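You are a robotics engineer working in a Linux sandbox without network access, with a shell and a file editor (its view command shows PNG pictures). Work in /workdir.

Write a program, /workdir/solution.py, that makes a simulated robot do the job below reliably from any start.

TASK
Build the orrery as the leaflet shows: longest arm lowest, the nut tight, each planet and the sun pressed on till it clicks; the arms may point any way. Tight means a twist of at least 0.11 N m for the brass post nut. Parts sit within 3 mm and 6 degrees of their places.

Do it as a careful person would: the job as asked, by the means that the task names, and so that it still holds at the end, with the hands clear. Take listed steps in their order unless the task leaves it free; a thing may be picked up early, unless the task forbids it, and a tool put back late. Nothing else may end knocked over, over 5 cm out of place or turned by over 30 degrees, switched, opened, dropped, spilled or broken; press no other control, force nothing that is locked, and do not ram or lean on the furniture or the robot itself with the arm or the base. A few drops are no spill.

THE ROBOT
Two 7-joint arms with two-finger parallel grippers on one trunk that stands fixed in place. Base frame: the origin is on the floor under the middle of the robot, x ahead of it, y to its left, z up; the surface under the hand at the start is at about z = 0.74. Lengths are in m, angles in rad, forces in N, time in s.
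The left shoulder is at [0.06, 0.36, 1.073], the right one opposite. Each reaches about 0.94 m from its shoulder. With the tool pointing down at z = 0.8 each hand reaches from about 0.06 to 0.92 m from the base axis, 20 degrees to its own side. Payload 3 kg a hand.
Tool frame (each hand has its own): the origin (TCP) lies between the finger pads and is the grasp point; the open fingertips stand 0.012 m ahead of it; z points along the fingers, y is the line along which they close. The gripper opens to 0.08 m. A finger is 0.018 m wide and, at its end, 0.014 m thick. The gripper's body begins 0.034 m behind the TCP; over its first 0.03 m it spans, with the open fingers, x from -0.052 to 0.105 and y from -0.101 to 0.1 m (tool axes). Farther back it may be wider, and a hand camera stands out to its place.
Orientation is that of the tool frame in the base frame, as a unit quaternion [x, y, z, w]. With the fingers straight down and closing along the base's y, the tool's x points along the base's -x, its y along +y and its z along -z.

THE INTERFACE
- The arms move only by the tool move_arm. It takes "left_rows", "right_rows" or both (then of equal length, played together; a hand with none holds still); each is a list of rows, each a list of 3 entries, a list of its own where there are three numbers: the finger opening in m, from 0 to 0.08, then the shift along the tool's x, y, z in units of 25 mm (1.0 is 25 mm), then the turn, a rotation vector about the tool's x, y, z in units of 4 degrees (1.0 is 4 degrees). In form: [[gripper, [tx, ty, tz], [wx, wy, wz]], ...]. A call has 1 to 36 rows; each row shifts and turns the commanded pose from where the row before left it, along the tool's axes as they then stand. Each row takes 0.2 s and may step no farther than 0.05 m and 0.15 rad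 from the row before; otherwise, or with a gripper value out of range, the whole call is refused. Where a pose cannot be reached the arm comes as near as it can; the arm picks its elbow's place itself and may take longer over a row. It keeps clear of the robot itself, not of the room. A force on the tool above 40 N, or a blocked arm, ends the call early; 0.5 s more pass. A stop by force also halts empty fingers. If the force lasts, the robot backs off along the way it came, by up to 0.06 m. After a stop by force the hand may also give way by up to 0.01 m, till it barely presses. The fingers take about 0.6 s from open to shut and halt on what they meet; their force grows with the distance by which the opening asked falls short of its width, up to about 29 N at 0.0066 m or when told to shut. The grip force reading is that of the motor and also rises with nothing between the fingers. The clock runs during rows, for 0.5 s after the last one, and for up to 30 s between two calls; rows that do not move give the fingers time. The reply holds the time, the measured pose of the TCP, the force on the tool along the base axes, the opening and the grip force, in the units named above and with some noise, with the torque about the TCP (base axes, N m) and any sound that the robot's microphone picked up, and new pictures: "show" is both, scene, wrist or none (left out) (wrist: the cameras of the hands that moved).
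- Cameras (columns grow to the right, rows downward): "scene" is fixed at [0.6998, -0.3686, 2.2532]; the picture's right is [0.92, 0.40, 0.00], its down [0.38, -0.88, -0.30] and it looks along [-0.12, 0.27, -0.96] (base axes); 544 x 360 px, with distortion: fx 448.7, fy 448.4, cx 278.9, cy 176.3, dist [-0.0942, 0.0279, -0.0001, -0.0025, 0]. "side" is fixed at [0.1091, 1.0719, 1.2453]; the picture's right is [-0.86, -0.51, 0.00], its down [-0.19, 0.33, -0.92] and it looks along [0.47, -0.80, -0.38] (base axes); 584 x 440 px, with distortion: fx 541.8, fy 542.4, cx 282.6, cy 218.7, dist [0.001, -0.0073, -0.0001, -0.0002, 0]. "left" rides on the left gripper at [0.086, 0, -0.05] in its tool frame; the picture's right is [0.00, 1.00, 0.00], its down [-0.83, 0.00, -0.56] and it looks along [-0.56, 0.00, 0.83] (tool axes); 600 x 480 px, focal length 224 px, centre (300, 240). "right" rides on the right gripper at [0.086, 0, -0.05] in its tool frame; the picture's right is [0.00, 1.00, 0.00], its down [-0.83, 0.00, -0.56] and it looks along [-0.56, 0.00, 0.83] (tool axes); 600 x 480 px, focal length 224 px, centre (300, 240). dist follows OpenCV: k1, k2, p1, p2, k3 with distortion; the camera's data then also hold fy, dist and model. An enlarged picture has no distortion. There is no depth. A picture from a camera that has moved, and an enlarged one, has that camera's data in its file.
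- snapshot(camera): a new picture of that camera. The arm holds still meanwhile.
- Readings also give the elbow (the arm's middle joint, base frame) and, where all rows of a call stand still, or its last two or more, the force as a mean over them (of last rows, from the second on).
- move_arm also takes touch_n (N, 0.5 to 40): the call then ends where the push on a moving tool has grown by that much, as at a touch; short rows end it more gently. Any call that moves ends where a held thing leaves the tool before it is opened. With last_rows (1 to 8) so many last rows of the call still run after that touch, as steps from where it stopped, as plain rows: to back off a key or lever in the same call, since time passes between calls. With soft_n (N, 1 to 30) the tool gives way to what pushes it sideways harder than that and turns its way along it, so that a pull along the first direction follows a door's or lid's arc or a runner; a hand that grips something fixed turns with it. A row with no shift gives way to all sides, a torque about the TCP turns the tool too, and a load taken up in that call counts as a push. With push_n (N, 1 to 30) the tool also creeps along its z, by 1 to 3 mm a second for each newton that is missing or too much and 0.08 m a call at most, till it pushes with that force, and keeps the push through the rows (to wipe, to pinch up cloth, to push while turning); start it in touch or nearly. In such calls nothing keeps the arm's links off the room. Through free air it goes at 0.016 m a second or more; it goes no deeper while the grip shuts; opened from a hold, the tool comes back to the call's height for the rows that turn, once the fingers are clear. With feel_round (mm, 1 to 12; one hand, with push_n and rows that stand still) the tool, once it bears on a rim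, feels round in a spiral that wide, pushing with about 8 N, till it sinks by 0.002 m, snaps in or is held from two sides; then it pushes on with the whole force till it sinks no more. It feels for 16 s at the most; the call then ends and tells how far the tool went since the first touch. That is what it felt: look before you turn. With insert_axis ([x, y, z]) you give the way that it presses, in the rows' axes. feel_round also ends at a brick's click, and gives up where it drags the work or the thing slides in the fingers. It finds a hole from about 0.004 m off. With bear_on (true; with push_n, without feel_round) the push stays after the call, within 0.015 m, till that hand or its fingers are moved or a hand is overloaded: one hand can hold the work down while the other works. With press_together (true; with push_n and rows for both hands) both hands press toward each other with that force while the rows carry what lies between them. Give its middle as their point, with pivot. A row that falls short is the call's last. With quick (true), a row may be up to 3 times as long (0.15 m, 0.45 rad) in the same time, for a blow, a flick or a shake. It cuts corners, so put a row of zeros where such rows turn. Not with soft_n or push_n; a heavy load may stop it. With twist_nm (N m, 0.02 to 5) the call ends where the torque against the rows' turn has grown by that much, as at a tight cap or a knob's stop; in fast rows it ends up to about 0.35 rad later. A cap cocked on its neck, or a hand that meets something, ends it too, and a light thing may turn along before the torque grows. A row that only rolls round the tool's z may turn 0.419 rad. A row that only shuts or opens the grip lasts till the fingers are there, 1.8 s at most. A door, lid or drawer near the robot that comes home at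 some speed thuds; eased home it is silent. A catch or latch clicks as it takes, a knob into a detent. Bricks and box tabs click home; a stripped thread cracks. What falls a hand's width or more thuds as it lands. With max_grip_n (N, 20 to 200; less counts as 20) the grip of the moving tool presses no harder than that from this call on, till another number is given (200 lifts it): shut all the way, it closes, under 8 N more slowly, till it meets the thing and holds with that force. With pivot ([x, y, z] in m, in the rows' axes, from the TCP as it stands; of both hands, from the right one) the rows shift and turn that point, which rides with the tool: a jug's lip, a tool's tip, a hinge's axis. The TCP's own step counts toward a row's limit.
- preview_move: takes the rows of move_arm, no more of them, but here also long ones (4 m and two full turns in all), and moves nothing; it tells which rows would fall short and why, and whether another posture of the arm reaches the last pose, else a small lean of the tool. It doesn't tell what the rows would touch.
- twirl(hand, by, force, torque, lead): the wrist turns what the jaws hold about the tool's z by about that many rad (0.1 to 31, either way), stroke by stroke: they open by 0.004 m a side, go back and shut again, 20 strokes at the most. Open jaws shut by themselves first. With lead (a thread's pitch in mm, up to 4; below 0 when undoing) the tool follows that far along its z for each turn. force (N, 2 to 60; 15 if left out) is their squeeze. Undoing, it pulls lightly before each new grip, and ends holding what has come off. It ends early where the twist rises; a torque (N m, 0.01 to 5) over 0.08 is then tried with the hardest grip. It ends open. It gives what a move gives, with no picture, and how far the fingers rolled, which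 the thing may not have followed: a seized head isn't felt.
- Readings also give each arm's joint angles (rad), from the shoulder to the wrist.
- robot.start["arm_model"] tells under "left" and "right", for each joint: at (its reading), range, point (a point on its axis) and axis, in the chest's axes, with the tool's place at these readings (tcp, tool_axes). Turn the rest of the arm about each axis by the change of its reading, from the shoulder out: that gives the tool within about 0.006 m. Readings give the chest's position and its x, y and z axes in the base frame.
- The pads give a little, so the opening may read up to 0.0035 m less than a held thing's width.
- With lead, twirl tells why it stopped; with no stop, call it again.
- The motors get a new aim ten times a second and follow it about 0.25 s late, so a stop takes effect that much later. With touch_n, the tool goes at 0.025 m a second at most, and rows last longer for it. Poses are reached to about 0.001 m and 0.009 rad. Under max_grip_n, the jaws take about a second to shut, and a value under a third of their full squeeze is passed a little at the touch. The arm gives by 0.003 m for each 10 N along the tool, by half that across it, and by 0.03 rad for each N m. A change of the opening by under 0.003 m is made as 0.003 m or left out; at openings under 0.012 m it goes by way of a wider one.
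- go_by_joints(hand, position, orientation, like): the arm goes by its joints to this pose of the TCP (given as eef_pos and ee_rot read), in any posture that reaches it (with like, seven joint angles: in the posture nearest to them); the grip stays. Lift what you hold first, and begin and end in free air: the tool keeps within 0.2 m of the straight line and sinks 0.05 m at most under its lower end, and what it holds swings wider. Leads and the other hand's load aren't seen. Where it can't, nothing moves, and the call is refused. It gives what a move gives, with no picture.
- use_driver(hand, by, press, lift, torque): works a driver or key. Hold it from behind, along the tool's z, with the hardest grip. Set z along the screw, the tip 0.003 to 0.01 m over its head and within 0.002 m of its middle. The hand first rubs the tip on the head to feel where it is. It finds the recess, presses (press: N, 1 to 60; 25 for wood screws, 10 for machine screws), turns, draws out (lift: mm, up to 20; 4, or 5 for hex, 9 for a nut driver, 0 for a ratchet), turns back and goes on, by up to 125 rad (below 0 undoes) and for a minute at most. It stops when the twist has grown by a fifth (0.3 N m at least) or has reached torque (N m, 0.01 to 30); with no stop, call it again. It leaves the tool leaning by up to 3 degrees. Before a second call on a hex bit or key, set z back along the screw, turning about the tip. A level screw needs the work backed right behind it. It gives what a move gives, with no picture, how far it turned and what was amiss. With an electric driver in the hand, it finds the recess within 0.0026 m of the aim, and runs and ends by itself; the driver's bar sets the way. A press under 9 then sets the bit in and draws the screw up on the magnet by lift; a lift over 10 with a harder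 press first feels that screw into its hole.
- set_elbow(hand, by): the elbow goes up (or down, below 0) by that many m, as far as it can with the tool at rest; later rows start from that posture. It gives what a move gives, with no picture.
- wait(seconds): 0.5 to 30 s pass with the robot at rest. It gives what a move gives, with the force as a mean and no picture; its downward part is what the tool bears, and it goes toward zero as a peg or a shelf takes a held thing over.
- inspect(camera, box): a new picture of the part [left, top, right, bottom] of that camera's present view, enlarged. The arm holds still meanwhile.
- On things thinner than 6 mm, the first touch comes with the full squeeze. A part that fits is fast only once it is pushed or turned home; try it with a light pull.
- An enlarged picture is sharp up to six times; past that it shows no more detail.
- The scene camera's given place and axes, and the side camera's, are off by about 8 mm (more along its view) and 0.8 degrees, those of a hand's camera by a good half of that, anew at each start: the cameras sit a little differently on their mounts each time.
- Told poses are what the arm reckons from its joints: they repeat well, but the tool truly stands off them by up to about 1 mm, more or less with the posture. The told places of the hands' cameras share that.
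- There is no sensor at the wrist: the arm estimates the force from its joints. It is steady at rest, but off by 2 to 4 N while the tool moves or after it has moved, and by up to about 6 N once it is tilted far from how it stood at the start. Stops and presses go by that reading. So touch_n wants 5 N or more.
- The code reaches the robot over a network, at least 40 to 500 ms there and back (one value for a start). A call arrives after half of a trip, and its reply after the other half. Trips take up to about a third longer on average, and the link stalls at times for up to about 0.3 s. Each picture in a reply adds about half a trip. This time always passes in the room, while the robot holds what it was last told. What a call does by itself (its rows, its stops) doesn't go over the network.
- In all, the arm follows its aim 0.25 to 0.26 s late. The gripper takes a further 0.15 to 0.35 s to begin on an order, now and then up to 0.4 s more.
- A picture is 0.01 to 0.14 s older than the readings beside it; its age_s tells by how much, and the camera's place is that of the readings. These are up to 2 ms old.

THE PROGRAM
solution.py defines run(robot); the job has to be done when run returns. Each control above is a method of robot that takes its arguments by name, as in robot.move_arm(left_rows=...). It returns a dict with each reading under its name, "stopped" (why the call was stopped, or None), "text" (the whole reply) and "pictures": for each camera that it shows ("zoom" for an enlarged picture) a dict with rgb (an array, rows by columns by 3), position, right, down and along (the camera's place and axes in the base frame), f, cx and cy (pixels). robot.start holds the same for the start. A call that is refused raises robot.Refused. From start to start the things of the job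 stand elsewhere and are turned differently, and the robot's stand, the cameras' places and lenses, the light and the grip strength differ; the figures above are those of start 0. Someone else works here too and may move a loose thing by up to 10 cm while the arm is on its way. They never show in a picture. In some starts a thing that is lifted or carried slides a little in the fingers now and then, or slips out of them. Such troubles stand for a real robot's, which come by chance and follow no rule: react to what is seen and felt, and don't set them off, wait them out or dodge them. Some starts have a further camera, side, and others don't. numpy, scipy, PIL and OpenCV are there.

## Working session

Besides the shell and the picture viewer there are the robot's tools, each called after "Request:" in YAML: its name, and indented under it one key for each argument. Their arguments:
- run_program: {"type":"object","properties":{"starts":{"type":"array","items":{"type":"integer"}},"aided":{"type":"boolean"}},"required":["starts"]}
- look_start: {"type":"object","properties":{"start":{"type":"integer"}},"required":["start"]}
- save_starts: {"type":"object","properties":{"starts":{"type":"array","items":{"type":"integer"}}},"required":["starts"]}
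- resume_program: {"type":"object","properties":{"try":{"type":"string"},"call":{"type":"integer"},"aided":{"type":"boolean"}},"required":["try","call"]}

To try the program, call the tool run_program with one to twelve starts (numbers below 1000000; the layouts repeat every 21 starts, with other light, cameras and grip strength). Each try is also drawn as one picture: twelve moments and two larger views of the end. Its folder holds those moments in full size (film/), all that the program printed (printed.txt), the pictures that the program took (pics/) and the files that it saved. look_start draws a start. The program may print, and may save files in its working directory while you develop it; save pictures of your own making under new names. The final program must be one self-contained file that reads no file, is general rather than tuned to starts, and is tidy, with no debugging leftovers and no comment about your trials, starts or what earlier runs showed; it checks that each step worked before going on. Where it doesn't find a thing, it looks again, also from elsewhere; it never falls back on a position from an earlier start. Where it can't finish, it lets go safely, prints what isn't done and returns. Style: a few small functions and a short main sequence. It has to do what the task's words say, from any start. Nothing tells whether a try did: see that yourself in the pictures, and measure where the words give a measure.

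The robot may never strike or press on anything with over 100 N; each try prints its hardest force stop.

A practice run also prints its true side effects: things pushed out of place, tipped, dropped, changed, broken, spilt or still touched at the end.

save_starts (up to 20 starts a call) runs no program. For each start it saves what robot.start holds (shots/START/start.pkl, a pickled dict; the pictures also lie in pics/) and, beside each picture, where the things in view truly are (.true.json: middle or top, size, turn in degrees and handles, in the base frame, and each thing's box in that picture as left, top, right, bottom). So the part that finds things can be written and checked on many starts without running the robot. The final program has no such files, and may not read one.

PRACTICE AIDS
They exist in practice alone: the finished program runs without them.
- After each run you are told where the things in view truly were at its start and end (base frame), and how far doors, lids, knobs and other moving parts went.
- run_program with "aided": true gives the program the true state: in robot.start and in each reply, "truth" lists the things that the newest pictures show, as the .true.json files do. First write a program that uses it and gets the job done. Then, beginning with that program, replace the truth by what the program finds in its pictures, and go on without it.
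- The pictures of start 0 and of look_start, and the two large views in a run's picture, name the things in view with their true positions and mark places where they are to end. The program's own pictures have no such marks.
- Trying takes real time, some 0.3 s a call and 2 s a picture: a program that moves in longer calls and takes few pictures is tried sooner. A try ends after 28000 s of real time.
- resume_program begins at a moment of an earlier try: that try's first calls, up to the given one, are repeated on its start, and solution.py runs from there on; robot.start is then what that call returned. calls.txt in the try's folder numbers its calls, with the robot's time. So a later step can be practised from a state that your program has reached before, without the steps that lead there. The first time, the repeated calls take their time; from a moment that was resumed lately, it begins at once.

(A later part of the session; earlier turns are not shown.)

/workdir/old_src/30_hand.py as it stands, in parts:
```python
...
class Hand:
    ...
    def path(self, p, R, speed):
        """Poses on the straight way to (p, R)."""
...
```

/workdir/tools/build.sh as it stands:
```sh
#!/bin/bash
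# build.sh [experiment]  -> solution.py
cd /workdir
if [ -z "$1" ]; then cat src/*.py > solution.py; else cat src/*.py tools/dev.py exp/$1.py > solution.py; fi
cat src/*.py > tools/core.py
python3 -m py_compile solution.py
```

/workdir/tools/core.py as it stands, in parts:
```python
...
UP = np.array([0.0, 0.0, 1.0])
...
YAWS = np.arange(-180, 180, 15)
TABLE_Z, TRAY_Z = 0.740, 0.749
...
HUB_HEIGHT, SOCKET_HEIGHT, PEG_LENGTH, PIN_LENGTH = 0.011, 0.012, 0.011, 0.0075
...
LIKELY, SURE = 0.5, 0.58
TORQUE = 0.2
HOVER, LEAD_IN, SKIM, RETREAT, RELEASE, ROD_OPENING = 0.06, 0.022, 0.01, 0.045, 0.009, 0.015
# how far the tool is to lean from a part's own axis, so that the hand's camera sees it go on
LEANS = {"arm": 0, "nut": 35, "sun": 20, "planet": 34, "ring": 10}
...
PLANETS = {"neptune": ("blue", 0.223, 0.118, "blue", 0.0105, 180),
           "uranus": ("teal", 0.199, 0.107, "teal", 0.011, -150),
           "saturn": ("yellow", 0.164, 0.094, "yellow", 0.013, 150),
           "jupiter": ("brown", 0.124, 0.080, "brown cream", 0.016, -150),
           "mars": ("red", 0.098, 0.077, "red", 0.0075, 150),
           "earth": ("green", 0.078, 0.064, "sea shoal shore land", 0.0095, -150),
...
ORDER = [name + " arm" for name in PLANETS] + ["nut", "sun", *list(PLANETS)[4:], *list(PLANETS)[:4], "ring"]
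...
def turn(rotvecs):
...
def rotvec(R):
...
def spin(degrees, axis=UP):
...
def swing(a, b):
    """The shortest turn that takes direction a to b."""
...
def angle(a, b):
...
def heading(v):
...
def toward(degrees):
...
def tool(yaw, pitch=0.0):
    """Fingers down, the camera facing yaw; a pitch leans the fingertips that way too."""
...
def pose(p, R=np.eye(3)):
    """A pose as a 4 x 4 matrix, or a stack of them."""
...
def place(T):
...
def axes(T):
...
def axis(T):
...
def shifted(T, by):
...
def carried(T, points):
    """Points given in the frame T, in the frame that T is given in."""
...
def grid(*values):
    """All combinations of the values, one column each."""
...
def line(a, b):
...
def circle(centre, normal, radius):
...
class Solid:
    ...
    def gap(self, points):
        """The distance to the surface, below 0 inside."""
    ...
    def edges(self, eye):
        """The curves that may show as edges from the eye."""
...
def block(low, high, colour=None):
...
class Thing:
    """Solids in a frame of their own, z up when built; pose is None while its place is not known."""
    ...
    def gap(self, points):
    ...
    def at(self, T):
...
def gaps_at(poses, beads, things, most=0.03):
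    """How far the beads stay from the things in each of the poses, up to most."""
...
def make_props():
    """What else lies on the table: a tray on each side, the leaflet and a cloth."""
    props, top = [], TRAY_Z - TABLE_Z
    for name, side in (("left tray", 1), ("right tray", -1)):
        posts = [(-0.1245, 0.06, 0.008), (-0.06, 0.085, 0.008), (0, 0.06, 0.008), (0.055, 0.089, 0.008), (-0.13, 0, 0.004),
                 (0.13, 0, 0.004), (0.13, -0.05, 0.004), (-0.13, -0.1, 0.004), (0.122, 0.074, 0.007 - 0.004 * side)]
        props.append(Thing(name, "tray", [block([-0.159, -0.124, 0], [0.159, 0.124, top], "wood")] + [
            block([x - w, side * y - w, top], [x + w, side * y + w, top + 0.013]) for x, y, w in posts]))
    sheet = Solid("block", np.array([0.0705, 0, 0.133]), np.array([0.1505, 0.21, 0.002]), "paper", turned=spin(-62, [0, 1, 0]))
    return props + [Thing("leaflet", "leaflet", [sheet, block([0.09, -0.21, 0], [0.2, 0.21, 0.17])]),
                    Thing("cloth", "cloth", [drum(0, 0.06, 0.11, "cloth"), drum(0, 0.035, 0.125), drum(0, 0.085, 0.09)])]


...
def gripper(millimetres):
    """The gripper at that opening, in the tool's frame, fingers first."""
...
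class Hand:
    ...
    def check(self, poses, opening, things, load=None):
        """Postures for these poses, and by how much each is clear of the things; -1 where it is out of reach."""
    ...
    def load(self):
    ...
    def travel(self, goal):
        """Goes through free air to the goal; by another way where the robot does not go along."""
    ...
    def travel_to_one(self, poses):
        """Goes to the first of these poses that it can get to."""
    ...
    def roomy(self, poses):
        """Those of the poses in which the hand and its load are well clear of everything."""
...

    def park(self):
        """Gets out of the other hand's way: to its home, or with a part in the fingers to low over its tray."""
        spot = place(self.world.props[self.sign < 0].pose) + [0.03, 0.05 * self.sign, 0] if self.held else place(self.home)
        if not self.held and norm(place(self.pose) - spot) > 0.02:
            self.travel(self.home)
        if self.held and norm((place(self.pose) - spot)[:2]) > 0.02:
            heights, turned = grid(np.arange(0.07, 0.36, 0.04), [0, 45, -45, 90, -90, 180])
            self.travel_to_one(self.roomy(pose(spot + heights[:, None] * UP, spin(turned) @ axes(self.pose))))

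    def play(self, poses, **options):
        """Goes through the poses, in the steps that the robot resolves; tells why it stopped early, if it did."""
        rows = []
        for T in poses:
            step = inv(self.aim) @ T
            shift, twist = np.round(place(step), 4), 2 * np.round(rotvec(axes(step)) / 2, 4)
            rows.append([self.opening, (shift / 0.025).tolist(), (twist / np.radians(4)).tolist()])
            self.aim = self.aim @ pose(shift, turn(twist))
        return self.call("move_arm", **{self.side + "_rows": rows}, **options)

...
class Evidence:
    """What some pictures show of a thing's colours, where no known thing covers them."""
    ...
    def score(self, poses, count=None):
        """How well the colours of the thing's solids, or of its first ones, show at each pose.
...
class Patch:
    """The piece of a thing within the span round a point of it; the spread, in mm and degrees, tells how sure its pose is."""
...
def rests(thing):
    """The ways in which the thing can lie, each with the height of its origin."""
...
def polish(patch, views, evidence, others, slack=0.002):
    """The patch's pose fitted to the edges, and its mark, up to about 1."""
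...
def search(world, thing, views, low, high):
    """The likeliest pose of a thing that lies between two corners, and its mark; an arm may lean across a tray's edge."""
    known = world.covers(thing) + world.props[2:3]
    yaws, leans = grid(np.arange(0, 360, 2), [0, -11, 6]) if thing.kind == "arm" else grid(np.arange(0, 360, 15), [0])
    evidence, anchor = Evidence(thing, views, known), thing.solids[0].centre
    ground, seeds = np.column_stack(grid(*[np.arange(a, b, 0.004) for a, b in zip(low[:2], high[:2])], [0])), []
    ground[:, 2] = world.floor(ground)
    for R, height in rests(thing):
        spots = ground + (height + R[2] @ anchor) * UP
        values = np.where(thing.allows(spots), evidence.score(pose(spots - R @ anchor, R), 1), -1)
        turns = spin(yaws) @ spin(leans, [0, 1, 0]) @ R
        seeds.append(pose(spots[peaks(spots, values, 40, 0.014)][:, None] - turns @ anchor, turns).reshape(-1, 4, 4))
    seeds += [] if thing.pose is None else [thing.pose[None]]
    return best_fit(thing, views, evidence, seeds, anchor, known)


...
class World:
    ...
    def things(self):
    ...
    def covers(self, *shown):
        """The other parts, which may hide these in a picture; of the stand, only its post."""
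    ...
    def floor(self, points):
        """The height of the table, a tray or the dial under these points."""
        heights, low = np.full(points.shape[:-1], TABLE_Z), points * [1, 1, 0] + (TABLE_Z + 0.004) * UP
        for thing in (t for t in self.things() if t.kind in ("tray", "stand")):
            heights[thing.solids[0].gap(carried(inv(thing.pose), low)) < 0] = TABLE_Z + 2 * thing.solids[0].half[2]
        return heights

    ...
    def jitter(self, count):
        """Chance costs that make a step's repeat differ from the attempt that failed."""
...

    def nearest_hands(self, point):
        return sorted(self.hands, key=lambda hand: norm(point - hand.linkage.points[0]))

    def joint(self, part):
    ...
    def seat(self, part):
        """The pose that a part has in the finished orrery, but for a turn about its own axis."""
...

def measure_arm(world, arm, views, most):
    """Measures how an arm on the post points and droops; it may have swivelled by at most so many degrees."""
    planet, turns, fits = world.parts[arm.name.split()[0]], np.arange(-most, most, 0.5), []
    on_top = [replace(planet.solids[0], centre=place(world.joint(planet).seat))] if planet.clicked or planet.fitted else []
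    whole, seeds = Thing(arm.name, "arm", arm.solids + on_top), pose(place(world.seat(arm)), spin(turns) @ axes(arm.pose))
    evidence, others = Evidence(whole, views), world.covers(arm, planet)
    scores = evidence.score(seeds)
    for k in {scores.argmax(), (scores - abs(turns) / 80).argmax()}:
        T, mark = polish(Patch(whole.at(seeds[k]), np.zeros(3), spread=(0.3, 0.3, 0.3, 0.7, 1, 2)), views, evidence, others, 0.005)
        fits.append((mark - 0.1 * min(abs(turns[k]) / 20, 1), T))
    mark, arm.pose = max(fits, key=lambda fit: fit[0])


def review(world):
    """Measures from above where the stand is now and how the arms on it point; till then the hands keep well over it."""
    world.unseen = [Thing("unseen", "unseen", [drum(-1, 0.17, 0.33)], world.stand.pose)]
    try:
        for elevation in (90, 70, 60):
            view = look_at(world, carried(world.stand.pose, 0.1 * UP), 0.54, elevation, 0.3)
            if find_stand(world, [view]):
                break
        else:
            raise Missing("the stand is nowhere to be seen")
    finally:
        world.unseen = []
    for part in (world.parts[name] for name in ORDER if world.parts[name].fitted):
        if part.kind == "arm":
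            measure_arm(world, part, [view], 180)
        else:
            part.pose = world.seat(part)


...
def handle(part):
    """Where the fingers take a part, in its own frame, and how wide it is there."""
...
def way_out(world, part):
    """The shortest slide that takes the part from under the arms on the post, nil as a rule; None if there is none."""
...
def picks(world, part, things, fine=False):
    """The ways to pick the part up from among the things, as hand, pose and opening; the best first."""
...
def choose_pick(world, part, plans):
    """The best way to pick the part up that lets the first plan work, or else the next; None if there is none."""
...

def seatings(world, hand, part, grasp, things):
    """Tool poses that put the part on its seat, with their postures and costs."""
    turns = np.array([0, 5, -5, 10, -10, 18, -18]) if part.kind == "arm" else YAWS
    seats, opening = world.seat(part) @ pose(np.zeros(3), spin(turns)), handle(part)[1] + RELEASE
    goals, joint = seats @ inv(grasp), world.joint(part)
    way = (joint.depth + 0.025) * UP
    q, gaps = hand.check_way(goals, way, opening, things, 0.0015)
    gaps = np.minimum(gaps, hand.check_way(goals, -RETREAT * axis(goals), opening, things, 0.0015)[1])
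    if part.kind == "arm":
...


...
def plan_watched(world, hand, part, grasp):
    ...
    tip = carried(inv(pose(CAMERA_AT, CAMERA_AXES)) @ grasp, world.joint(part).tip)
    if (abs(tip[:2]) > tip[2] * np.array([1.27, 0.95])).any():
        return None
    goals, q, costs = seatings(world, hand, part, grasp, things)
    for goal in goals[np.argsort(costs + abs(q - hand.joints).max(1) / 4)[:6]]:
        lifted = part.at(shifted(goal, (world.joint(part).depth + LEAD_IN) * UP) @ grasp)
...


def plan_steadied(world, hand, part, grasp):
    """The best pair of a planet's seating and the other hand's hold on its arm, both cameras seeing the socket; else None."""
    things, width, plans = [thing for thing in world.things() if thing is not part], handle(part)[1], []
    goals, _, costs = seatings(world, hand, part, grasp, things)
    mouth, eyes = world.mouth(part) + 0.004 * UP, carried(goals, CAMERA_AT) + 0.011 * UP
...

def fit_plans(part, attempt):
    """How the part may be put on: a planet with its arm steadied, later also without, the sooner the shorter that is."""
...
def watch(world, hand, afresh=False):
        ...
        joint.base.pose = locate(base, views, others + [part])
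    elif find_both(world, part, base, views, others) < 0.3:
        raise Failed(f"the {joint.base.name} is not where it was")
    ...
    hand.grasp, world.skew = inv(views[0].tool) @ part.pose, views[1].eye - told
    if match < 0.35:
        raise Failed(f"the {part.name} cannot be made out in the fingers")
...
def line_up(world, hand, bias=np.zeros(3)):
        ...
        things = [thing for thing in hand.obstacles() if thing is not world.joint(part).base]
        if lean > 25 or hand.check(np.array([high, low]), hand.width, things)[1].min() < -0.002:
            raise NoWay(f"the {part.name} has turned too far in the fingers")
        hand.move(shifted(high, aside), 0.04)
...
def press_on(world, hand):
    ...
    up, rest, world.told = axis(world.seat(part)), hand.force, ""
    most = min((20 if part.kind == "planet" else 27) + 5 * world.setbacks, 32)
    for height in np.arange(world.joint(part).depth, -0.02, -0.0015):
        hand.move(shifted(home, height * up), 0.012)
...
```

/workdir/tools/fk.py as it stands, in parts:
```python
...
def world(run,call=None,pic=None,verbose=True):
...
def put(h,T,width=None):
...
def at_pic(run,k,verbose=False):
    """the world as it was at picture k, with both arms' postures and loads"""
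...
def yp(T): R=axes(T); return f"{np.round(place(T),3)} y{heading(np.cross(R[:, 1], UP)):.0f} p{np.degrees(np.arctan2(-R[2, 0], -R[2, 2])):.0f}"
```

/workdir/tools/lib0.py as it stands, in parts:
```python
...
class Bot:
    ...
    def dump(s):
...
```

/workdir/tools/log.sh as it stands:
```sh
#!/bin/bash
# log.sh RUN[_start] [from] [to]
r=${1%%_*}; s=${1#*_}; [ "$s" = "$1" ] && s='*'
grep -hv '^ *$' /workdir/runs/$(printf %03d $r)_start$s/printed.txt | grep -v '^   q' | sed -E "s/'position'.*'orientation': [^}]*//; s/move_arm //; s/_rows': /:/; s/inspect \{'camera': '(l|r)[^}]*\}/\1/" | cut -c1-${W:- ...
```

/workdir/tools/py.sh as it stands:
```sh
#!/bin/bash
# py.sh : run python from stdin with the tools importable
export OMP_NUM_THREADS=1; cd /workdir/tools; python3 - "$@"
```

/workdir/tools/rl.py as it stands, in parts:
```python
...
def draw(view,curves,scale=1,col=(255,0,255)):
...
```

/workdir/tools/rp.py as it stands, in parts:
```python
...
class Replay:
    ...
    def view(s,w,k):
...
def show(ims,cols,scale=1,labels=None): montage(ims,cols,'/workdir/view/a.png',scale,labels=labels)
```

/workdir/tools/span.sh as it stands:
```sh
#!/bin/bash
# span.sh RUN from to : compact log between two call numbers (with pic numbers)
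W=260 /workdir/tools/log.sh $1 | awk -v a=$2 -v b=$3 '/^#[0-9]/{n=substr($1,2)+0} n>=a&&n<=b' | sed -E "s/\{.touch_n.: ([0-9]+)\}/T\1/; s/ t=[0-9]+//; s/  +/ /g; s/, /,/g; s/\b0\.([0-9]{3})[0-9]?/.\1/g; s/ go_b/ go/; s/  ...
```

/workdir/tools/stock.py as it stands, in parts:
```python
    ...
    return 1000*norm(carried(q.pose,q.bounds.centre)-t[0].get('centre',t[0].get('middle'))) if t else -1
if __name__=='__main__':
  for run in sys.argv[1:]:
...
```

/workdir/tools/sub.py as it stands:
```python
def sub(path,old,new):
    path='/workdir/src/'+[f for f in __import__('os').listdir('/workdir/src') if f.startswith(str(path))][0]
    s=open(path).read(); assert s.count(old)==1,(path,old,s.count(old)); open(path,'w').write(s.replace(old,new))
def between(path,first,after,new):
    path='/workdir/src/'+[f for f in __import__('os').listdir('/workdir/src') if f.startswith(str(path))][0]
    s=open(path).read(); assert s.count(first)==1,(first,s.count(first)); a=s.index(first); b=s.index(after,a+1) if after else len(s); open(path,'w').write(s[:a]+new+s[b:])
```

View /workdir/view/a.png

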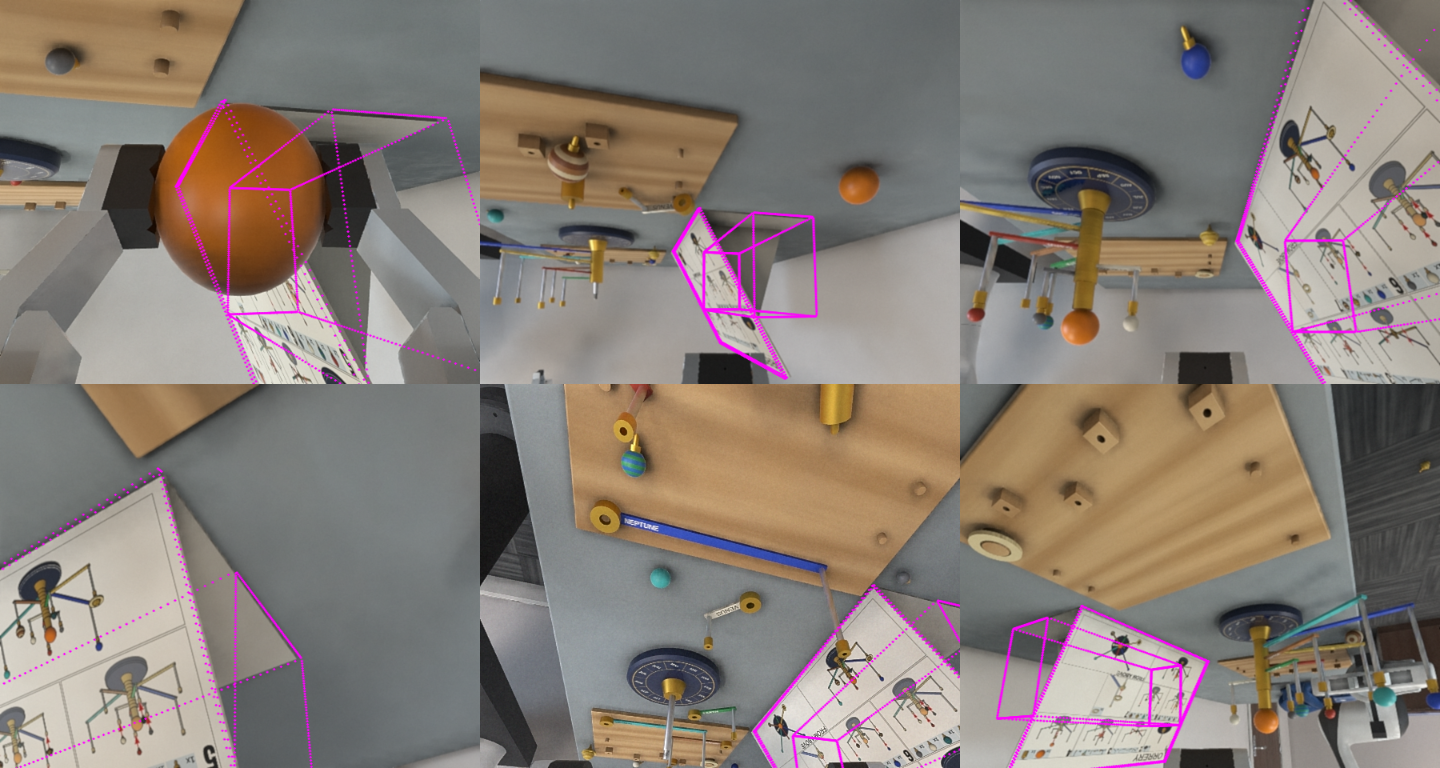

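```bash
cd /workdir && tools/py.sh <<'E'
from sub import *
sub(15,'''    return props + [Thing("leaflet", "leaflet", [sheet, block([0.09, -0.21, 0], [0.2, 0.21, 0.17])]),
''','''    plate, strut = block([0, -0.21, 0], [0.2, 0.21, 0.004]), block([0.09, -0.135, 0], [0.2, 0.135, 0.17])
    return props + [Thing("leaflet", "leaflet", [plate, sheet, strut]),
''')
sub(50,'''        """The height of the table, a tray or the dial under these points."""
        heights, low = np.full(points.shape[:-1], TABLE_Z), points * [1, 1, 0] + (TABLE_Z + 0.004) * UP
        for thing in (t for t in self.things() if t.kind in ("tray", "stand")):''','''        """The height of the table, a tray, the leaflet's plate or the dial under these points."""
        heights, low = np.full(points.shape[:-1], TABLE_Z), points * [1, 1, 0] + (TABLE_Z + 0.002) * UP
        for thing in (t for t in self.things() if t.kind in ("tray", "leaflet", "stand")):''')
sub(45,'''    known = world.covers(thing) + world.props[2:3]
''','''    known = world.covers(thing) + [replace(world.props[2], solids=world.props[2].solids[1:])]
''')
between(50,'def measure_arm','def review','''def measure_arm(world, arm, views, most):
    """Measures how an arm on the post points; it may have swivelled by at most so many degrees, and leans as the lowest does."""
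    planet, turns, fits = world.parts[arm.name.split()[0]], np.arange(-most, most, 0.5), []
    on_top = [replace(planet.solids[0], centre=place(world.joint(planet).seat))] if planet.clicked or planet.fitted else []
    whole, lowest = Thing(arm.name, "arm", arm.solids + on_top), world.parts[ORDER[0]]
    droop = spin(DROOP, toward(heading(lowest.pose[:3, 0]) + 90 + turns * (arm is lowest)))
    seeds = pose(place(world.seat(arm)) + 0.0013 * UP, droop @ spin(heading(arm.pose[:3, 0]) + turns))
    evidence, others = Evidence(whole, views), world.covers(arm, planet)
    scores = evidence.score(seeds)
    for k in {scores.argmax(), (scores - abs(turns) / 80).argmax()}:
        patch = Patch(whole.at(seeds[k]), np.zeros(3), spread=(0.3, 0.3, 0.3, 1, 1.5, 2))
        T, mark = polish(patch, views, evidence, others, 0.005)
        fits.append((mark - 0.1 * min(abs(turns[k]) / 20, 1), T))
    mark, arm.pose = max(fits, key=lambda fit: fit[0])


''')
sub(10,"TORQUE = 0.2\n","TORQUE, DROOP = 0.2, 2.6\n")
E
tools/build.sh >/dev/null; tools/py.sh <<'E'
from fk import *
import glob
# tilt of the mounted arms as last estimated, relative to the nominal
for d in sorted(glob.glob('/workdir/runs/064_*'))[:12]:
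    D=pickle.load(open(d+'/log.pkl','rb')); out=[]
    for call,st in sorted(D['states'].items()):
        P=st['parts']; n=sum(f for T,f in P.values())
        if n in (3,7,8,10,14,18):
            h0=heading(P['neptune arm'][0][:3,0]); nom=spin(2.6,toward(h0+90))@UP
            out.append(f"{n}:"+','.join(f"{angle(axis(T),nom):.0f}" for k,(T,f) in P.items() if k.endswith('arm') and f))
    print(d[-2:],' '.join(out))
E
```

```text
26 3:1,1,1 7:1,1,0,1,1,1,4 8:1,1,0,1,2,0,3,0 10:1,1,1,1,1,1,2,1
48 3:0,1,0 7:0,0,0,1,0,1,5 8:1,1,0,1,1,0,3,0 10:1,0,0,0,0,0,3,1 14:0,0,0,1,0,1,1,0
50 3:1,1,1 7:0,0,0,1,0,0,5 8:0,1,0,0,1,1,2,1 10:0,0,1,1,1,0,0,1 14:0,1,1,1,0,1,0,0
55 3:1,1,0 7:0,0,1,1,1,1,5 8:1,1,0,2,2,1,5,1 10:1,1,1,0,1,0,4,1 14:1,0,1,3,0,0,0,0 18:1,1,1,1,1,0,1,0
61 3:1,1,0 7:1,1,1,1,1,1,5 8:1,1,1,0,1,1,3,1 10:1,1,0,1,1,1,2,1 14:1,1,0,3,1,1,1,0 18:1,0,1,1,1,1,1,0
62 3:0,1,0 7:1,1,0,2,2,1,5 8:1,1,0,2,2,1,5,1 10:1,0,1,1,1,1,5,1 14:1,1,0,0,1,0,1,0 18:1,1,1,2,1,0,1,1
63 3:1,1,1 7:1,1,1,0,1,0,5 8:0,1,1,1,0,1,4,0 10:1,1,4,2,1,0,3,1 14:2,2,1,2,1,1,0,0 18:1,1,1,1,1,0,1,1
64 3:1,1,0 7:1,1,1,0,1,1,5 8:1,0,1,0,1,0,5,0 10:0,1,2,0,2,0,4,0
65 3:1,2,1 7:1,1,1,1,2,1,5 8:2,2,1,1,2,1,5,1 10:1,1,1,1,3,1,3,1 14:0,1,1,1,1,1,1,0 18:3,1,2,1,1,1,2,1
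67 3:1,2,0 7:0,1,0,1,0,1,5 8:1,1,0,1,1,0,2,0 10:1,1,2,1,1,1,3,1 14:1,1,2,1,1,0,1,1
70 3:1,1,1 7:0,1,1,2,2,0,5 8:0,1,1,2,2,0,2,1 10:1,1,1,1,1,0,2,1 14:1,2,1,0,0,0,0,0 18:1,1,2,1,1,0,1,0
87 3:1,1,0 7:1,1,0,1,1,1,5 8:1,1,0,1,1,1,5,0 10:1,1,0,1,1,0,2,1 14:7,1,1,0,0,1,1,0
```

```bash
cd /workdir && C=100 tools/span.sh 64_26 752 830 | cut -c1-1500; echo; C=120 tools/span.sh 64_26 628 650; echo;  C=120 tools/span.sh 64_63 880 892; grep -n "stopped" runs/064_start26/printed.txt runs/064_start63/printed.txt | grep -v twir | cut -c1-330
```

```text
pic184l;seated .000 [-0.3 0.5 0.1] 2.6 w0.77;STEP venus at call 752;#753 L go [.457,0.24,1.0902] y-26 p16;#754 L go [0.34,.379,1.1201] y0 p0;#755 R go [.495,-.309,1.0423] y-7 p13;#756 R go [.527,-.117,.889] y-0 p20;pic185r;#758 R go [.550,-.127,.890] y39 p10;#759 R go [.566,-.131,.890] y82 p-6;#760 R go [.575,-.131,.890] y124 p-10;#761 R go [.576,-.124,.891] y166 p-0;#762 R go [.573,-.111,.894] y-150 p10;pic186r;close venus True 0.82 [ .566 -.113 0.75 ] 97;#764 R [.573,-.111,.894] y-150 p10 cpu9;#765 R go [.573,-.114,.867] y169 p4;#766 R go [.571,-.114,.840] y128 p-6;#767 R go [.566,-.112,.814] y89 p-11;#768 R T9 [.566,-.113,.754] y89 p-11;#769 R [.566,-.113,.754] y89 p-11;#770 R T12 [.566,-.112,.814] y89 p-11;#771 R go [.685,-.301,0.81] y89 p-11;#772 L [.340,.379,1.1201] y0 p0;#773 L go [.489,.293,1.131] y24 p-25;#774 L go [.637,.198,1.0393] y47 p-58;#775 L go [.697,.123,.871] y60 p-88;pic187l;#777 R go [.668,-.198,.797] y100 p15;#778 R go [.662,-.050,.836] y117 p51;#779 R go [.674,.079,.943] y111 p87;pic188r;pic189l;held 3.0 [-0.9 0.6 0.4];base 0.87;miss* [-0.27 -1.32 21.74] 2.0 w0.78 [ 1.2 -0.4 2.2];#782 R [.676,.077,.932] y111 p87 cpu3;#783 R [.675,.079,.923] y111 p87;pic190r;pic191l;miss [-0.76 -0.54 1.95] 0.6 w0.77;#786 R [.676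,.078,.932] y111 p87;#787 R [.674,.080,.923] y111 p87;pic192r;pic193l;miss [ 0.38 -0.22 2.33] 0.2 w0.79;#790 R [.676,.078,.933] y111 p87;#791 R [.675,.080,.924] y111 p87;pic194r;pic195l;miss [ 0.27 -0.11 2.56] 0.4 w0.76;#794 L [.683,.103,.870] y61

#628 R go [.723,-.218,.895] y-0 p20;pic159r;#630 R go [.746,-.229,.892] y35 p10;#631 R go [.760,-.232,.891] y73 p1;#632 R go [.767,-.229,.893] y111 p2;#633 R go [.768,-.223,.900] y150 p10;pic160r;close mars True 0.74 [ .756 -.215 .757] 70;#635 L go [.580,.232,1.143] y-91 p16 cpu4;#636 L go [.458,.320,1.1635] y-45 p2;#637 L go [.340,0.38,1.1204] y0 p0;#638 R [.768,-.223,.900] y150 p10;#639 R go [.794,-.272,.864] y146 p-20;#640 R go [.755,-.214,.825] y161 p-33;#641 R T9 [.755,-.214,.764] y161 p-33;#642 R [.755,-.214,.765] y161 p-33 ['stopped in row 1 (right hand): the force on the tool passed its limit at 40 N (the;#643 R T12 [.755,-.214,.824] y161 p-33;#644 R go [.684,-.300,.810] y162 p-33;#645 L [.340,.379,1.1203] y-0 p-0;#646 L go [.458,.263,1.0441] y31 p-44;#647 L go [.552,.159,.867] y60 p-89;pic161l;#649 R go [.705,-.215,.861] y151 p-28;#650 R go [.679,-.122,.897] y144 p-13;

#880 R go [.450,-.353,.873] y-45 p-14;pic238r;close venus True 0.83 [ .447 -.355 0.75 ] 66;#882 L go [.467,.112,1.0983] y-171 p16 cpu4;#883 L go [.445,.224,1.1319] y-112 p-1;#884 L go [.397,.315,1.1389] y-56 p-6;#885 L go [.339,.380,1.12] y0 p0;#886 R [.450,-.353,.873] y-45 p-14;#887 R go [.462,-.334,.843] y-97 p-13;#888 R go [.446,-.354,.820] y-150 p-11;#889 R T9 [.446,-.354,.761] y-150 p-11 ["stopped in row 3 (right hand): the force on the tool changed by as much as was;#890 R [.446,-.354,.761] y-150 p-11;#891 R T12 [.447,-.353,.821] y-150 p-11;#892 R go [.533,-.250,.809] y-105 p-11;
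runs/064_start26/printed.txt:764:#642 t=1372 R move  [0.7558, -0.2142, 0.7651] y161 p-33 F [0, -2, 1] w 0.0134  ['stopped in row 1 (right hand): the force on the tool passed its limit at 40 N (the readings are from after the stop); the commanded pose is now the measured one']
runs/064_start63/printed.txt:1063:#889 t=1573 R move {'touch_n': 9} [0.4464, -0.3543, 0.761] y-150 p-11 F [0, 0, 3] w 0.0336  ["stopped in row 3 (right hand): the force on the tool changed by as much as was asked; the commanded pose now lies on the row's line, as far along as the tool got"]
```

```bash
cd /workdir && tools/py.sh <<'E'
from rp import *
ims=[]
for run,ks,name,T,op in (('64_26',(159,160),'mars',pose([.7555,-.2142,.764],tool(161,-33)),24),('64_63',(237,238),'venus',pose([.4464,-.3543,.761],tool(-150,-11)),34)):
  R=Replay(run)
  for k in ks:
    w=R.world(k); v=R.view(w,k); G=gripper(op).at(T); tr=w.props[1]
    cur=[carried(G.pose,c) for s in G.solids[:6:3] for c in s.edges(v.eye)]+[carried(tr.pose,c) for s in tr.solids for c in s.edges(v.eye)]
    ims.append(cv2.resize(draw(v,cur),(480,384)))
show(ims,2)
E
```

```text
(no output)
```

View /workdir/view/a.png

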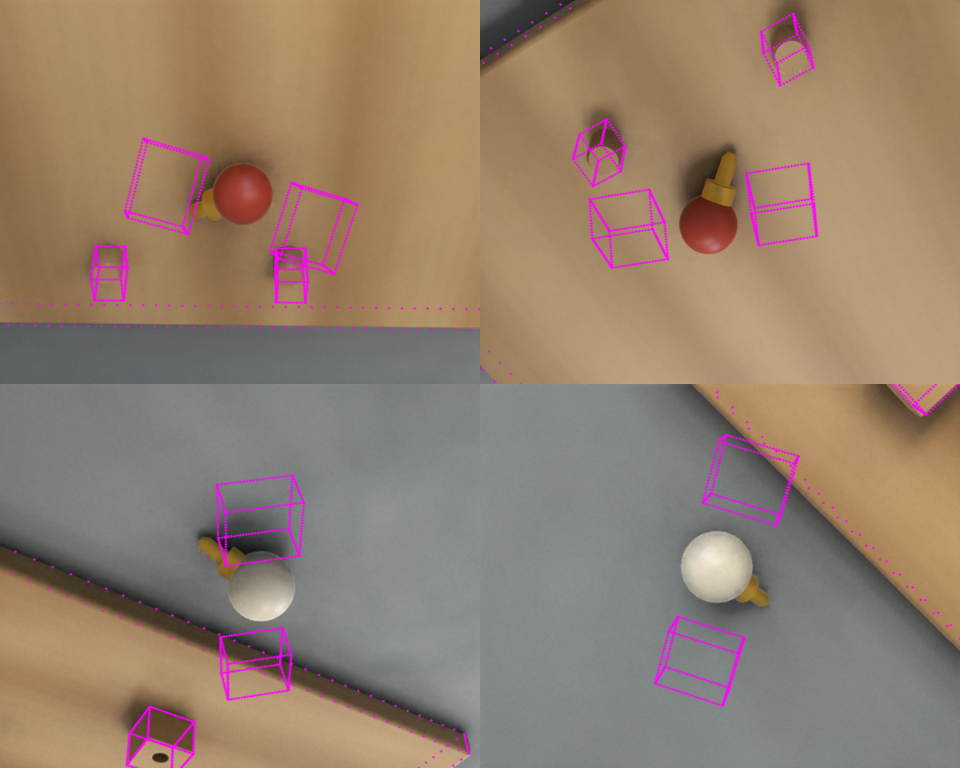

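```bash
cd /workdir && tools/py.sh <<'E'
from sub import *
between(30,'    def park(self):','    def play(','''    def park(self):
        """Gets out of the other hand's way: to its home, or with a part in the fingers to low over its tray."""
        spot = place(self.world.props[self.sign < 0].pose) + [0.03, 0.05 * self.sign, 0] if self.held else place(self.home)
        if not self.held and norm(place(self.pose) - spot) > 0.02:
            self.travel(self.home)
        if self.held and norm((place(self.pose) - spot)[:2]) > 0.02:
            heights, turned, righted = grid(np.arange(0.07, 0.36, 0.04), [0, 45, -45, 90, -90, 180], [0, 0.5, 1])
            R = spin(turned) @ turn(righted[:, None] * rotvec(swing(axis(self.pose), -UP))) @ axes(self.pose)
            costs = 25 * heights + abs(turned) / 90 + righted + self.world.jitter(len(R))
            self.travel_to_one(self.roomy(pose(spot + heights[:, None] * UP, R)[np.argsort(costs)]))

''')
sub(60,'''def seatings(world, hand, part, grasp, things):
    """Tool poses that put the part on its seat, with their postures and costs."""
''','''def fouls(world, part, grasp):
    """Whether a fingertip would land on the socket's rim before the planet is home."""
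    rim = world.joint(part).tip + PIN_LENGTH * UP + 0.0055 * toward(YAWS)
    return part.kind == "planet" and gripper(round(1000 * handle(part)[1] - 1.5)).at(inv(grasp)).gap(rim).min() < 0.0003


def seatings(world, hand, part, grasp, things):
    """Tool poses that put the part on its seat, with their postures and costs."""
''')
sub(60,'''    if (abs(tip[:2]) > tip[2] * np.array([1.27, 0.95])).any():
        return None
    goals, q, costs = seatings(world, hand, part, grasp, things)
''','''    if fouls(world, part, grasp) or (abs(tip[:2]) > tip[2] * np.array([1.27, 0.95])).any():
        return None
    goals, q, costs = seatings(world, hand, part, grasp, things + hand.other.parked)
''')
sub(60,'''    things, width, plans = [thing for thing in world.things() if thing is not part], handle(part)[1], []
''','''    if fouls(world, part, grasp):
        return None
    things, width, plans = [thing for thing in world.things() if thing is not part], handle(part)[1], []
''')
sub(70,'''        if lean > 25 or hand.check(np.array([high, low]), hand.width, things)[1].min() < -0.002:
''','''        if lean > 25 or hand.check(np.array([high, low]), hand.width, things)[1].min() < -0.002:
''')
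sub(70,'''    most = min((20 if part.kind == "planet" else 27) + 5 * world.setbacks, 32)
''','''    most = min(26 + 3 * world.setbacks, 32)
''')
E
tools/build.sh >/dev/null; tools/py.sh <<'E'
from fk import *
w=at_pic('64_26',202,verbose=True); h=w.right; print(h.held and h.held.name, yp(h.pose), yp(w.left.pose))
print(sorted(w.d['looks'])[-3:])
w=at_pic('64_26',max(w.d['looks']),verbose=True); h=w.right; put(h,shifted(h.pose,0.02*UP)); put(w.left,pose([.697,.123,.871],tool(60,-88))); print(h.held and h.held.name, yp(h.pose), yp(w.left.pose))
t=time.time(); h.park(); print(time.time()-t)
E
```

```text
venus [0.675 0.082 0.924] y111 p87 [0.674 0.086 0.869] y61 p-88
[205, 206, 207]
venus [0.675 0.081 0.944] y111 p87 [0.697 0.123 0.871] y60 p-88
   right [ 0.685 -0.301  0.81 ] y132 p40 [-0.1  0.8  0.   1.6  0.7  1.2 -2.9]
0.1420750617980957
```

```bash
cd /workdir && python3 - <<'E'
import glob,re,collections
W=collections.defaultdict(list);B=collections.defaultdict(list)
for d in sorted(glob.glob('runs/064_*')+glob.glob('runs/056_*')):
    step=None
    try: L=open(d+'/printed.txt').readlines()
    except: continue
    for l in L:
        if l.startswith('STEP'): step=l[5:].split(' at ')[0]
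        m=re.match(r'miss.* w(\d\.\d+)',l)
        if m and float(m[1])<0.56: W[d[5:8]+'_'+d.split('start')[1],step].append(m[1][1:])
        m=re.match(r'base (\S+)',l)
        if m and float(m[1])<0.48: B[d[5:8]+'_'+d.split('start')[1],step].append(m[1][1:])
for k,v in W.items(): print('w',*k,*v)
for k,v in B.items(): print('base',*k,*v)
E
```

```text
w 056_14 nut .39
w 056_17 mercury .54
w 064_65 neptune arm .41 .47
w 064_65 saturn arm .43
w 064_87 nut .47
w 064_87 venus .55
w 064_87 neptune .44 .40 .54 .51 .53 .52 .51
base 056_11 mercury arm .45 .47 .45
base 056_14 mercury arm .42
base 056_15 jupiter arm .41
base 056_16 mercury arm .41 .46
base 056_17 neptune arm .07
base 056_20 neptune arm .47
base 064_55 mercury arm .47
base 064_64 uranus arm .40
base 064_65 neptune arm .39
base 064_70 mercury arm .44
base 064_70 ring .27
base 064_87 neptune .32 .32 .08 .14 .19 .18 .25 .27 .10 .14 .21 .26 .17 .11 .13
```

```bash
cd /workdir && tools/py.sh <<'E'
from sub import *
sub(50,'''    def nearest_hands(self''','''    def eased(self, mark):
        """A mark that a match has to reach, lower after each setback."""
        return mark * (1 - 0.06 * min(self.setbacks, 4))

    def nearest_hands(self''')
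sub(70,"views, others) < 0.3:","views, others) < world.eased(0.37):")
sub(70,"    if match < 0.35:","    if match < world.eased(0.48):")
E
tools/build.sh >/dev/null; cat > tools/dead.py <<'E'
"""dead.py RUN CALL PART N SEED: where a fallen planet cannot be picked; half of the samples have rolled against something"""
from fk import *
def samples(w,part,n,seed):
    rng=np.random.default_rng(seed); others=[t for t in w.things() if t is not part]; out=[]
    while len(out)<n:
        R0,h=rests(part)[rng.integers(len(rests(part)))]; R=spin(rng.uniform(0,360))@R0
        p=place(w.stand.pose)*[1,1,0]+[rng.normal(-.03,.17),rng.normal(-0.08,.25),0]
        def at(p): return pose(p*[1,1,0]+(w.floor(p[None])[0]+h)*UP,R)
        def ok(T): return T[0,3]>w.corner[0]+.01 and T[0,3]<w.corner[0]+.79 and gaps_at(shifted(T,.0006*UP)[None],part.beads,others)[0]>0
        T=at(p)
        if not ok(T): continue
        if len(out)%2:
            d=toward(rng.uniform(0,360))*.002
            for _ in range(150):
                if not ok(shifted(T,d)) or w.floor(place(T)[None])[0]!=w.floor(place(T)[None]+d)[0]: break
                T=shifted(T,d)
        out.append(T)
    return out
def plot(w,pts,name='a'):
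    im=np.full((640,1100,3),255,np.uint8); px=lambda p:(int((0.85-p[1])*760),int((1.05-p[0])*760))
    for t in w.things():
        if t.kind=='room': continue
        for s in t.solids:
            for c in s.edges(np.array([.01,.02,5.])):
                for p in carried(t.pose,c): cv2.circle(im,px(p),0,(120,120,120),-1)
    cv2.line(im,px([w.corner[0],2]),px([w.corner[0],-2]),(0,0,0)); cv2.line(im,px([0,w.corner[1]]),px([2,w.corner[1]]),(0,0,0))
    for T,col in pts:
        cv2.circle(im,px(place(T)),6,col,-1); cv2.line(im,px(place(T)),px(place(T)-.022*axis(T)),col,2)
    cv2.imwrite(f'/workdir/view/{name}.png',im)
if __name__=='__main__':
    run,call,name,n,seed=sys.argv[1:]; w=world(run,int(call),verbose=False); part=w.parts[name]; pts=[]; t=time.time(); cnt=[0,0,0]
    for T in samples(w,part,int(n),int(seed)):
        part.pose=T; k=0 if picks(w,part,w.things()) else 1 if picks(w,part,w.things(),True) else 2
        cnt[k]+=1; pts.append((T,[(0,170,0),(0,170,255),(0,0,255)][k]))
    part.pose=None; plot(w,pts,'dead'+run); pickle.dump(pts,open(f'/tmp/dead{run}.pkl','wb')); print(run,cnt,round(time.time()-t))
E
cd tools && (timeout 500 python3 dead.py 64_48 1257 uranus 220 1 & timeout 500 python3 dead.py 64_64 778 earth 220 2; wait)
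```

```text
64_64 [146, 32, 42] 486
```

View /workdir/view/dead64_64.png

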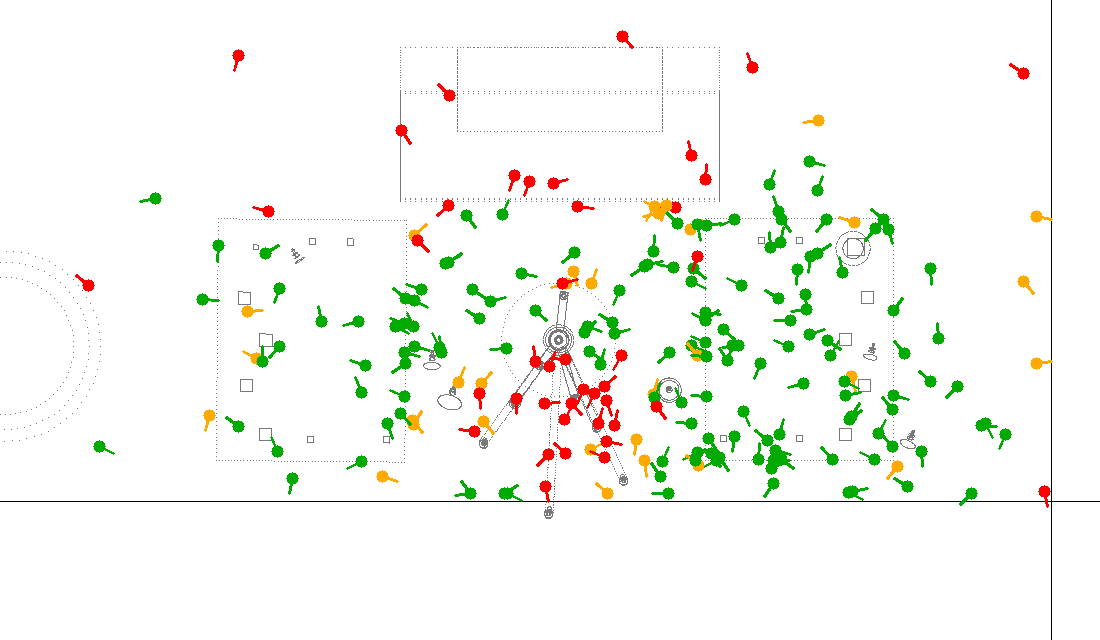

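```bash
cd /workdir && cat > /tmp/feas.py <<'E'
import sys; sys.path.insert(0,'/workdir/tools')
from fk import *
for run in sys.argv[1:]:
    w=world(run,verbose=False); print(run,np.round(place(w.stand.pose),3))
    for n in PLANETS: w.parts[n].fitted=False; w.parts[n].pose=None
    w.parts['ring'].fitted=False; w.parts['ring'].pose=None
    for d in (-90,-60,-35,35,60,90):
        for n in PLANETS:
            a=w.parts[n+' arm']; a.pose=pose(place(w.seat(a)),spin(2.6,toward(270+d))@spin(PLANETS[n][-1]+d)); w.parts[n].pose=None
        out=''
        for n in ORDER[10:]:
            p=w.parts[n]; g=pose([-.003,0,.005],spin(-(180-LEANS[p.kind]),[0,1,0]))
            ok=[bool(fit_plans(p,0)[0](w,h,p,g)) for h in w.hands]
            out+=f" {n[:3]}:{'L'*ok[0]+'R'*ok[1] or '--'}"; p.pose=w.seat(p)
        w.parts['ring'].pose=None; print(d,out,flush=True)
E
(timeout 550 python3 /tmp/feas.py 64_62 64_70 > /tmp/f1.txt & timeout 550 python3 /tmp/feas.py 64_65 64_55 > /tmp/f2.txt; wait); cat /tmp/f1.txt /tmp/f2.txt
```

```text
64_62 [0.639 0.095 0.74 ]
-90  mar:-- ear:R ven:LR mer:-- nep:R ura:LR sat:-- jup:-- rin:L
-60  mar:-- ear:-- ven:R mer:-- nep:LR ura:LR sat:R jup:-- rin:L
-35  mar:R ear:R ven:L mer:-- nep:LR ura:LR sat:R jup:L rin:LR
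35  mar:R ear:L ven:-- mer:-- nep:LR ura:LR sat:LR jup:L rin:LR
60  mar:L ear:-- ven:L mer:-- nep:LR ura:L sat:LR jup:-- rin:LR
90  mar:L ear:-- ven:LR mer:-- nep:LR ura:-- sat:LR jup:-- rin:LR
64_70 [0.714 0.039 0.74 ]
-90  mar:-- ear:-- ven:-- mer:-- nep:-- ura:LR sat:-- jup:-- rin:L
-60  mar:-- ear:-- ven:-- mer:-- nep:LR ura:LR sat:R jup:-- rin:L
-35  mar:-- ear:LR ven:-- mer:-- nep:LR ura:LR sat:R jup:L rin:LR
35  mar:R ear:-- ven:-- mer:-- nep:LR ura:L sat:LR jup:-- rin:LR
60  mar:-- ear:-- ven:-- mer:-- nep:LR ura:L sat:LR jup:-- rin:LR
90  mar:-- ear:-- ven:L mer:-- nep:L ura:-- sat:LR jup:-- rin:LR
64_65 [0.56  0.159 0.74 ]
-90  mar:-- ear:R ven:LR mer:-- nep:R ura:LR sat:R jup:-- rin:L
-60  mar:-- ear:R ven:R mer:-- nep:R ura:LR sat:R jup:-- rin:L
-35  mar:R ear:-- ven:LR mer:-- nep:LR ura:LR sat:R jup:L rin:L
35  mar:R ear:L ven:LR mer:R nep:LR ura:LR sat:LR jup:L rin:LR
60  mar:L ear:-- ven:L mer:-- nep:LR ura:L sat:LR jup:-- rin:LR
90  mar:L ear:-- ven:LR mer:-- nep:LR ura:L sat:LR jup:-- rin:LR
64_55 [0.622 0.127 0.74 ]
-90  mar:-- ear:-- ven:LR mer:-- nep:-- ura:LR sat:-- jup:-- rin:L
-60  mar:-- ear:-- ven:LR mer:-- nep:R ura:LR sat:R jup:-- rin:L
-35  mar:R ear:R ven:L mer:-- nep:LR ura:LR sat:R jup:L rin:LR
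35  mar:R ear:L ven:-- mer:R nep:LR ura:LR sat:LR jup:L rin:LR
60  mar:L ear:-- ven:L mer:-- nep:LR ura:L sat:LR jup:-- rin:LR
90  mar:L ear:-- ven:LR mer:-- nep:LR ura:L sat:LR jup:-- rin:LR
```

```bash
cd /workdir && awk '/STEP ring/{f=1} f' runs/064_start65/printed.txt | grep -v "go_b" | sed -E "s/ t=[0-9]+//; s/  +/ /g; s/ F \[[^]]*\]//" | grep "^close\|NUDG\|LAID\|Trying\|^held\|seated" | cut -c1-80 | uniq -c | head -30; tools/py.sh <<'E'
from fk import *
w=world('64_65',verbose=False); L=w.d['looks']
ks=[k for k in sorted(L) if L[k]['state']['parts']['jupiter'][1]]
print(ks[0],ks[-1])
for k in ks[4:12:2]:
    w=at_pic('64_65',k); p=w.parts['ring']; 
    for h in w.hands: h.held=None; put(h,h.home)
    t=time.time(); print(k,np.round(place(p.pose),4),round(angle(axis(p.pose),UP),1),len(picks(w,p,w.things())),len(picks(w,p,w.things(),True)),way_out(w,p), [ (c[0].side,yp(c[1])) if c else None for c in [choose_pick(w,p,[plan_watched]),choose_pick(w,p,[plan_rest])]],round(time.time()-t))
E
```

```text
      1 close ring True 0.86 [ 0.714 -0.245 0.76 ] 0
      1 Trying again: the right hand finds no clear way to [0.419 0.255 0.937].
      1 Trying again: the right hand finds no clear way to [0.421 0.252 0.94 ].
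      1 Trying again: the right hand finds no clear way to [0.419 0.255 0.937].
      1 LAID
      1 close ring True 0.92 [ 0.611 -0.092 0.751] 0
      1 NUDGED ring
      1 close ring True 0.88 [ 0.586 -0.117 0.751] 0
      1 NUDGED ring
      1 close ring True 0.90 [ 0.611 -0.092 0.751] 0
      1 NUDGED ring
      1 close ring True 0.91 [ 0.585 -0.118 0.751] 0
      1 NUDGED ring
      1 Trying again: no hand can pick up the ring.
      1 close ring True 0.90 [ 0.611 -0.092 0.751] 0
      1 NUDGED ring
      1 close ring True 0.90 [ 0.584 -0.077 0.751] 0
      1 NUDGED ring
      1 close ring True 0.86 [ 0.555 -0.095 0.751] 0
      1 NUDGED ring
      1 close ring True 0.91 [ 0.582 -0.111 0.751] 0
      1 NUDGED ring
      1 Trying again: no hand can pick up the ring.
      1 close ring True 0.87 [ 0.554 -0.094 0.751] 0
      1 NUDGED ring
      1 close ring True 0.86 [ 0.523 -0.103 0.751] 0
      1 Trying again: the right hand finds no clear way to [0.416 0.254 0.944].
      1 Trying again: the right hand finds no clear way to [0.419 0.257 0.944].
      1 held 0.4 [ 0.7 1.6 -2.2]
      1 held 0.2 [-0.1 -0.4 0.4]
402 441
406 [ 0.714 -0.246  0.82 ] 0.4 294 352 [0. 0. 0.] [('right', '[ 0.714 -0.246  0.822] y179 p11'), ('right', '[ 0.714 -0.246  0.822] y179 p11')] 6
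408 [ 0.611 -0.092  0.761] 13.6 231 714 [0. 0. 0.] [('right', '[ 0.611 -0.092  0.764] y180 p-0'), ('right', '[ 0.611 -0.092  0.764] y180 p-0')] 6
410 [ 0.6   -0.102  0.751] 0.2 0 0 [0. 0. 0.] [None, None] 0
412 [ 0.596 -0.107  0.751] 0.4 0 0 [0. 0. 0.] [None, None] 0
```

```bash
cd /workdir && awk '/close ring True 0.86 \[ 0.523/{f=1} f' runs/064_start65/printed.txt | sed -E "s/ t=[0-9]+//; s/  +/ /g" | grep -v "go_b\|pic" | head -14 | cut -c1-130
```

```text
close ring True 0.86 [ 0.523 -0.103 0.751] 0
#1740 R move [0.5294, -0.1009, 0.9304] y15 p24 F [1, -1, 2] w 0.0614 
#1743 R move {'touch_n': 9} [0.5226, -0.1033, 0.7617] y75 p0 F [-1, -1, 4] w 0.0614 
#1744 R move [0.5225, -0.1033, 0.7618] y75 p0 F [-1, -1, 4] w 0.0435 
#1745 R move {'touch_n': 12} [0.5226, -0.1033, 0.822] y75 p0 F [0, -1, 1] w 0.0435 
Trying again: the right hand finds no clear way to [0.416 0.254 0.944].
dial [0.5599 0.1582] [162, -159, 145, -142, 146, -147, -10, 144]
Trying again: the right hand finds no clear way to [0.419 0.257 0.944].
dial [0.5598 0.1581] [162, -159, 145, -142, 145, -148, -9, 145]
held 0.4 [ 0.7 1.6 -2.2]
base 0.82
miss* [ 2.35 -1.84 21.4 ] 1.3 w0.86 [-1.6 0.7 -0.9]
#1764 R move [0.4193, 0.251, 0.9376] y70 p-0 F [-1, -3, 3] w 0.0429 
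#1765 R move [0.4175, 0.2522, 0.9291] y70 p-0 F [0, -2, 3] w 0.0429 
```

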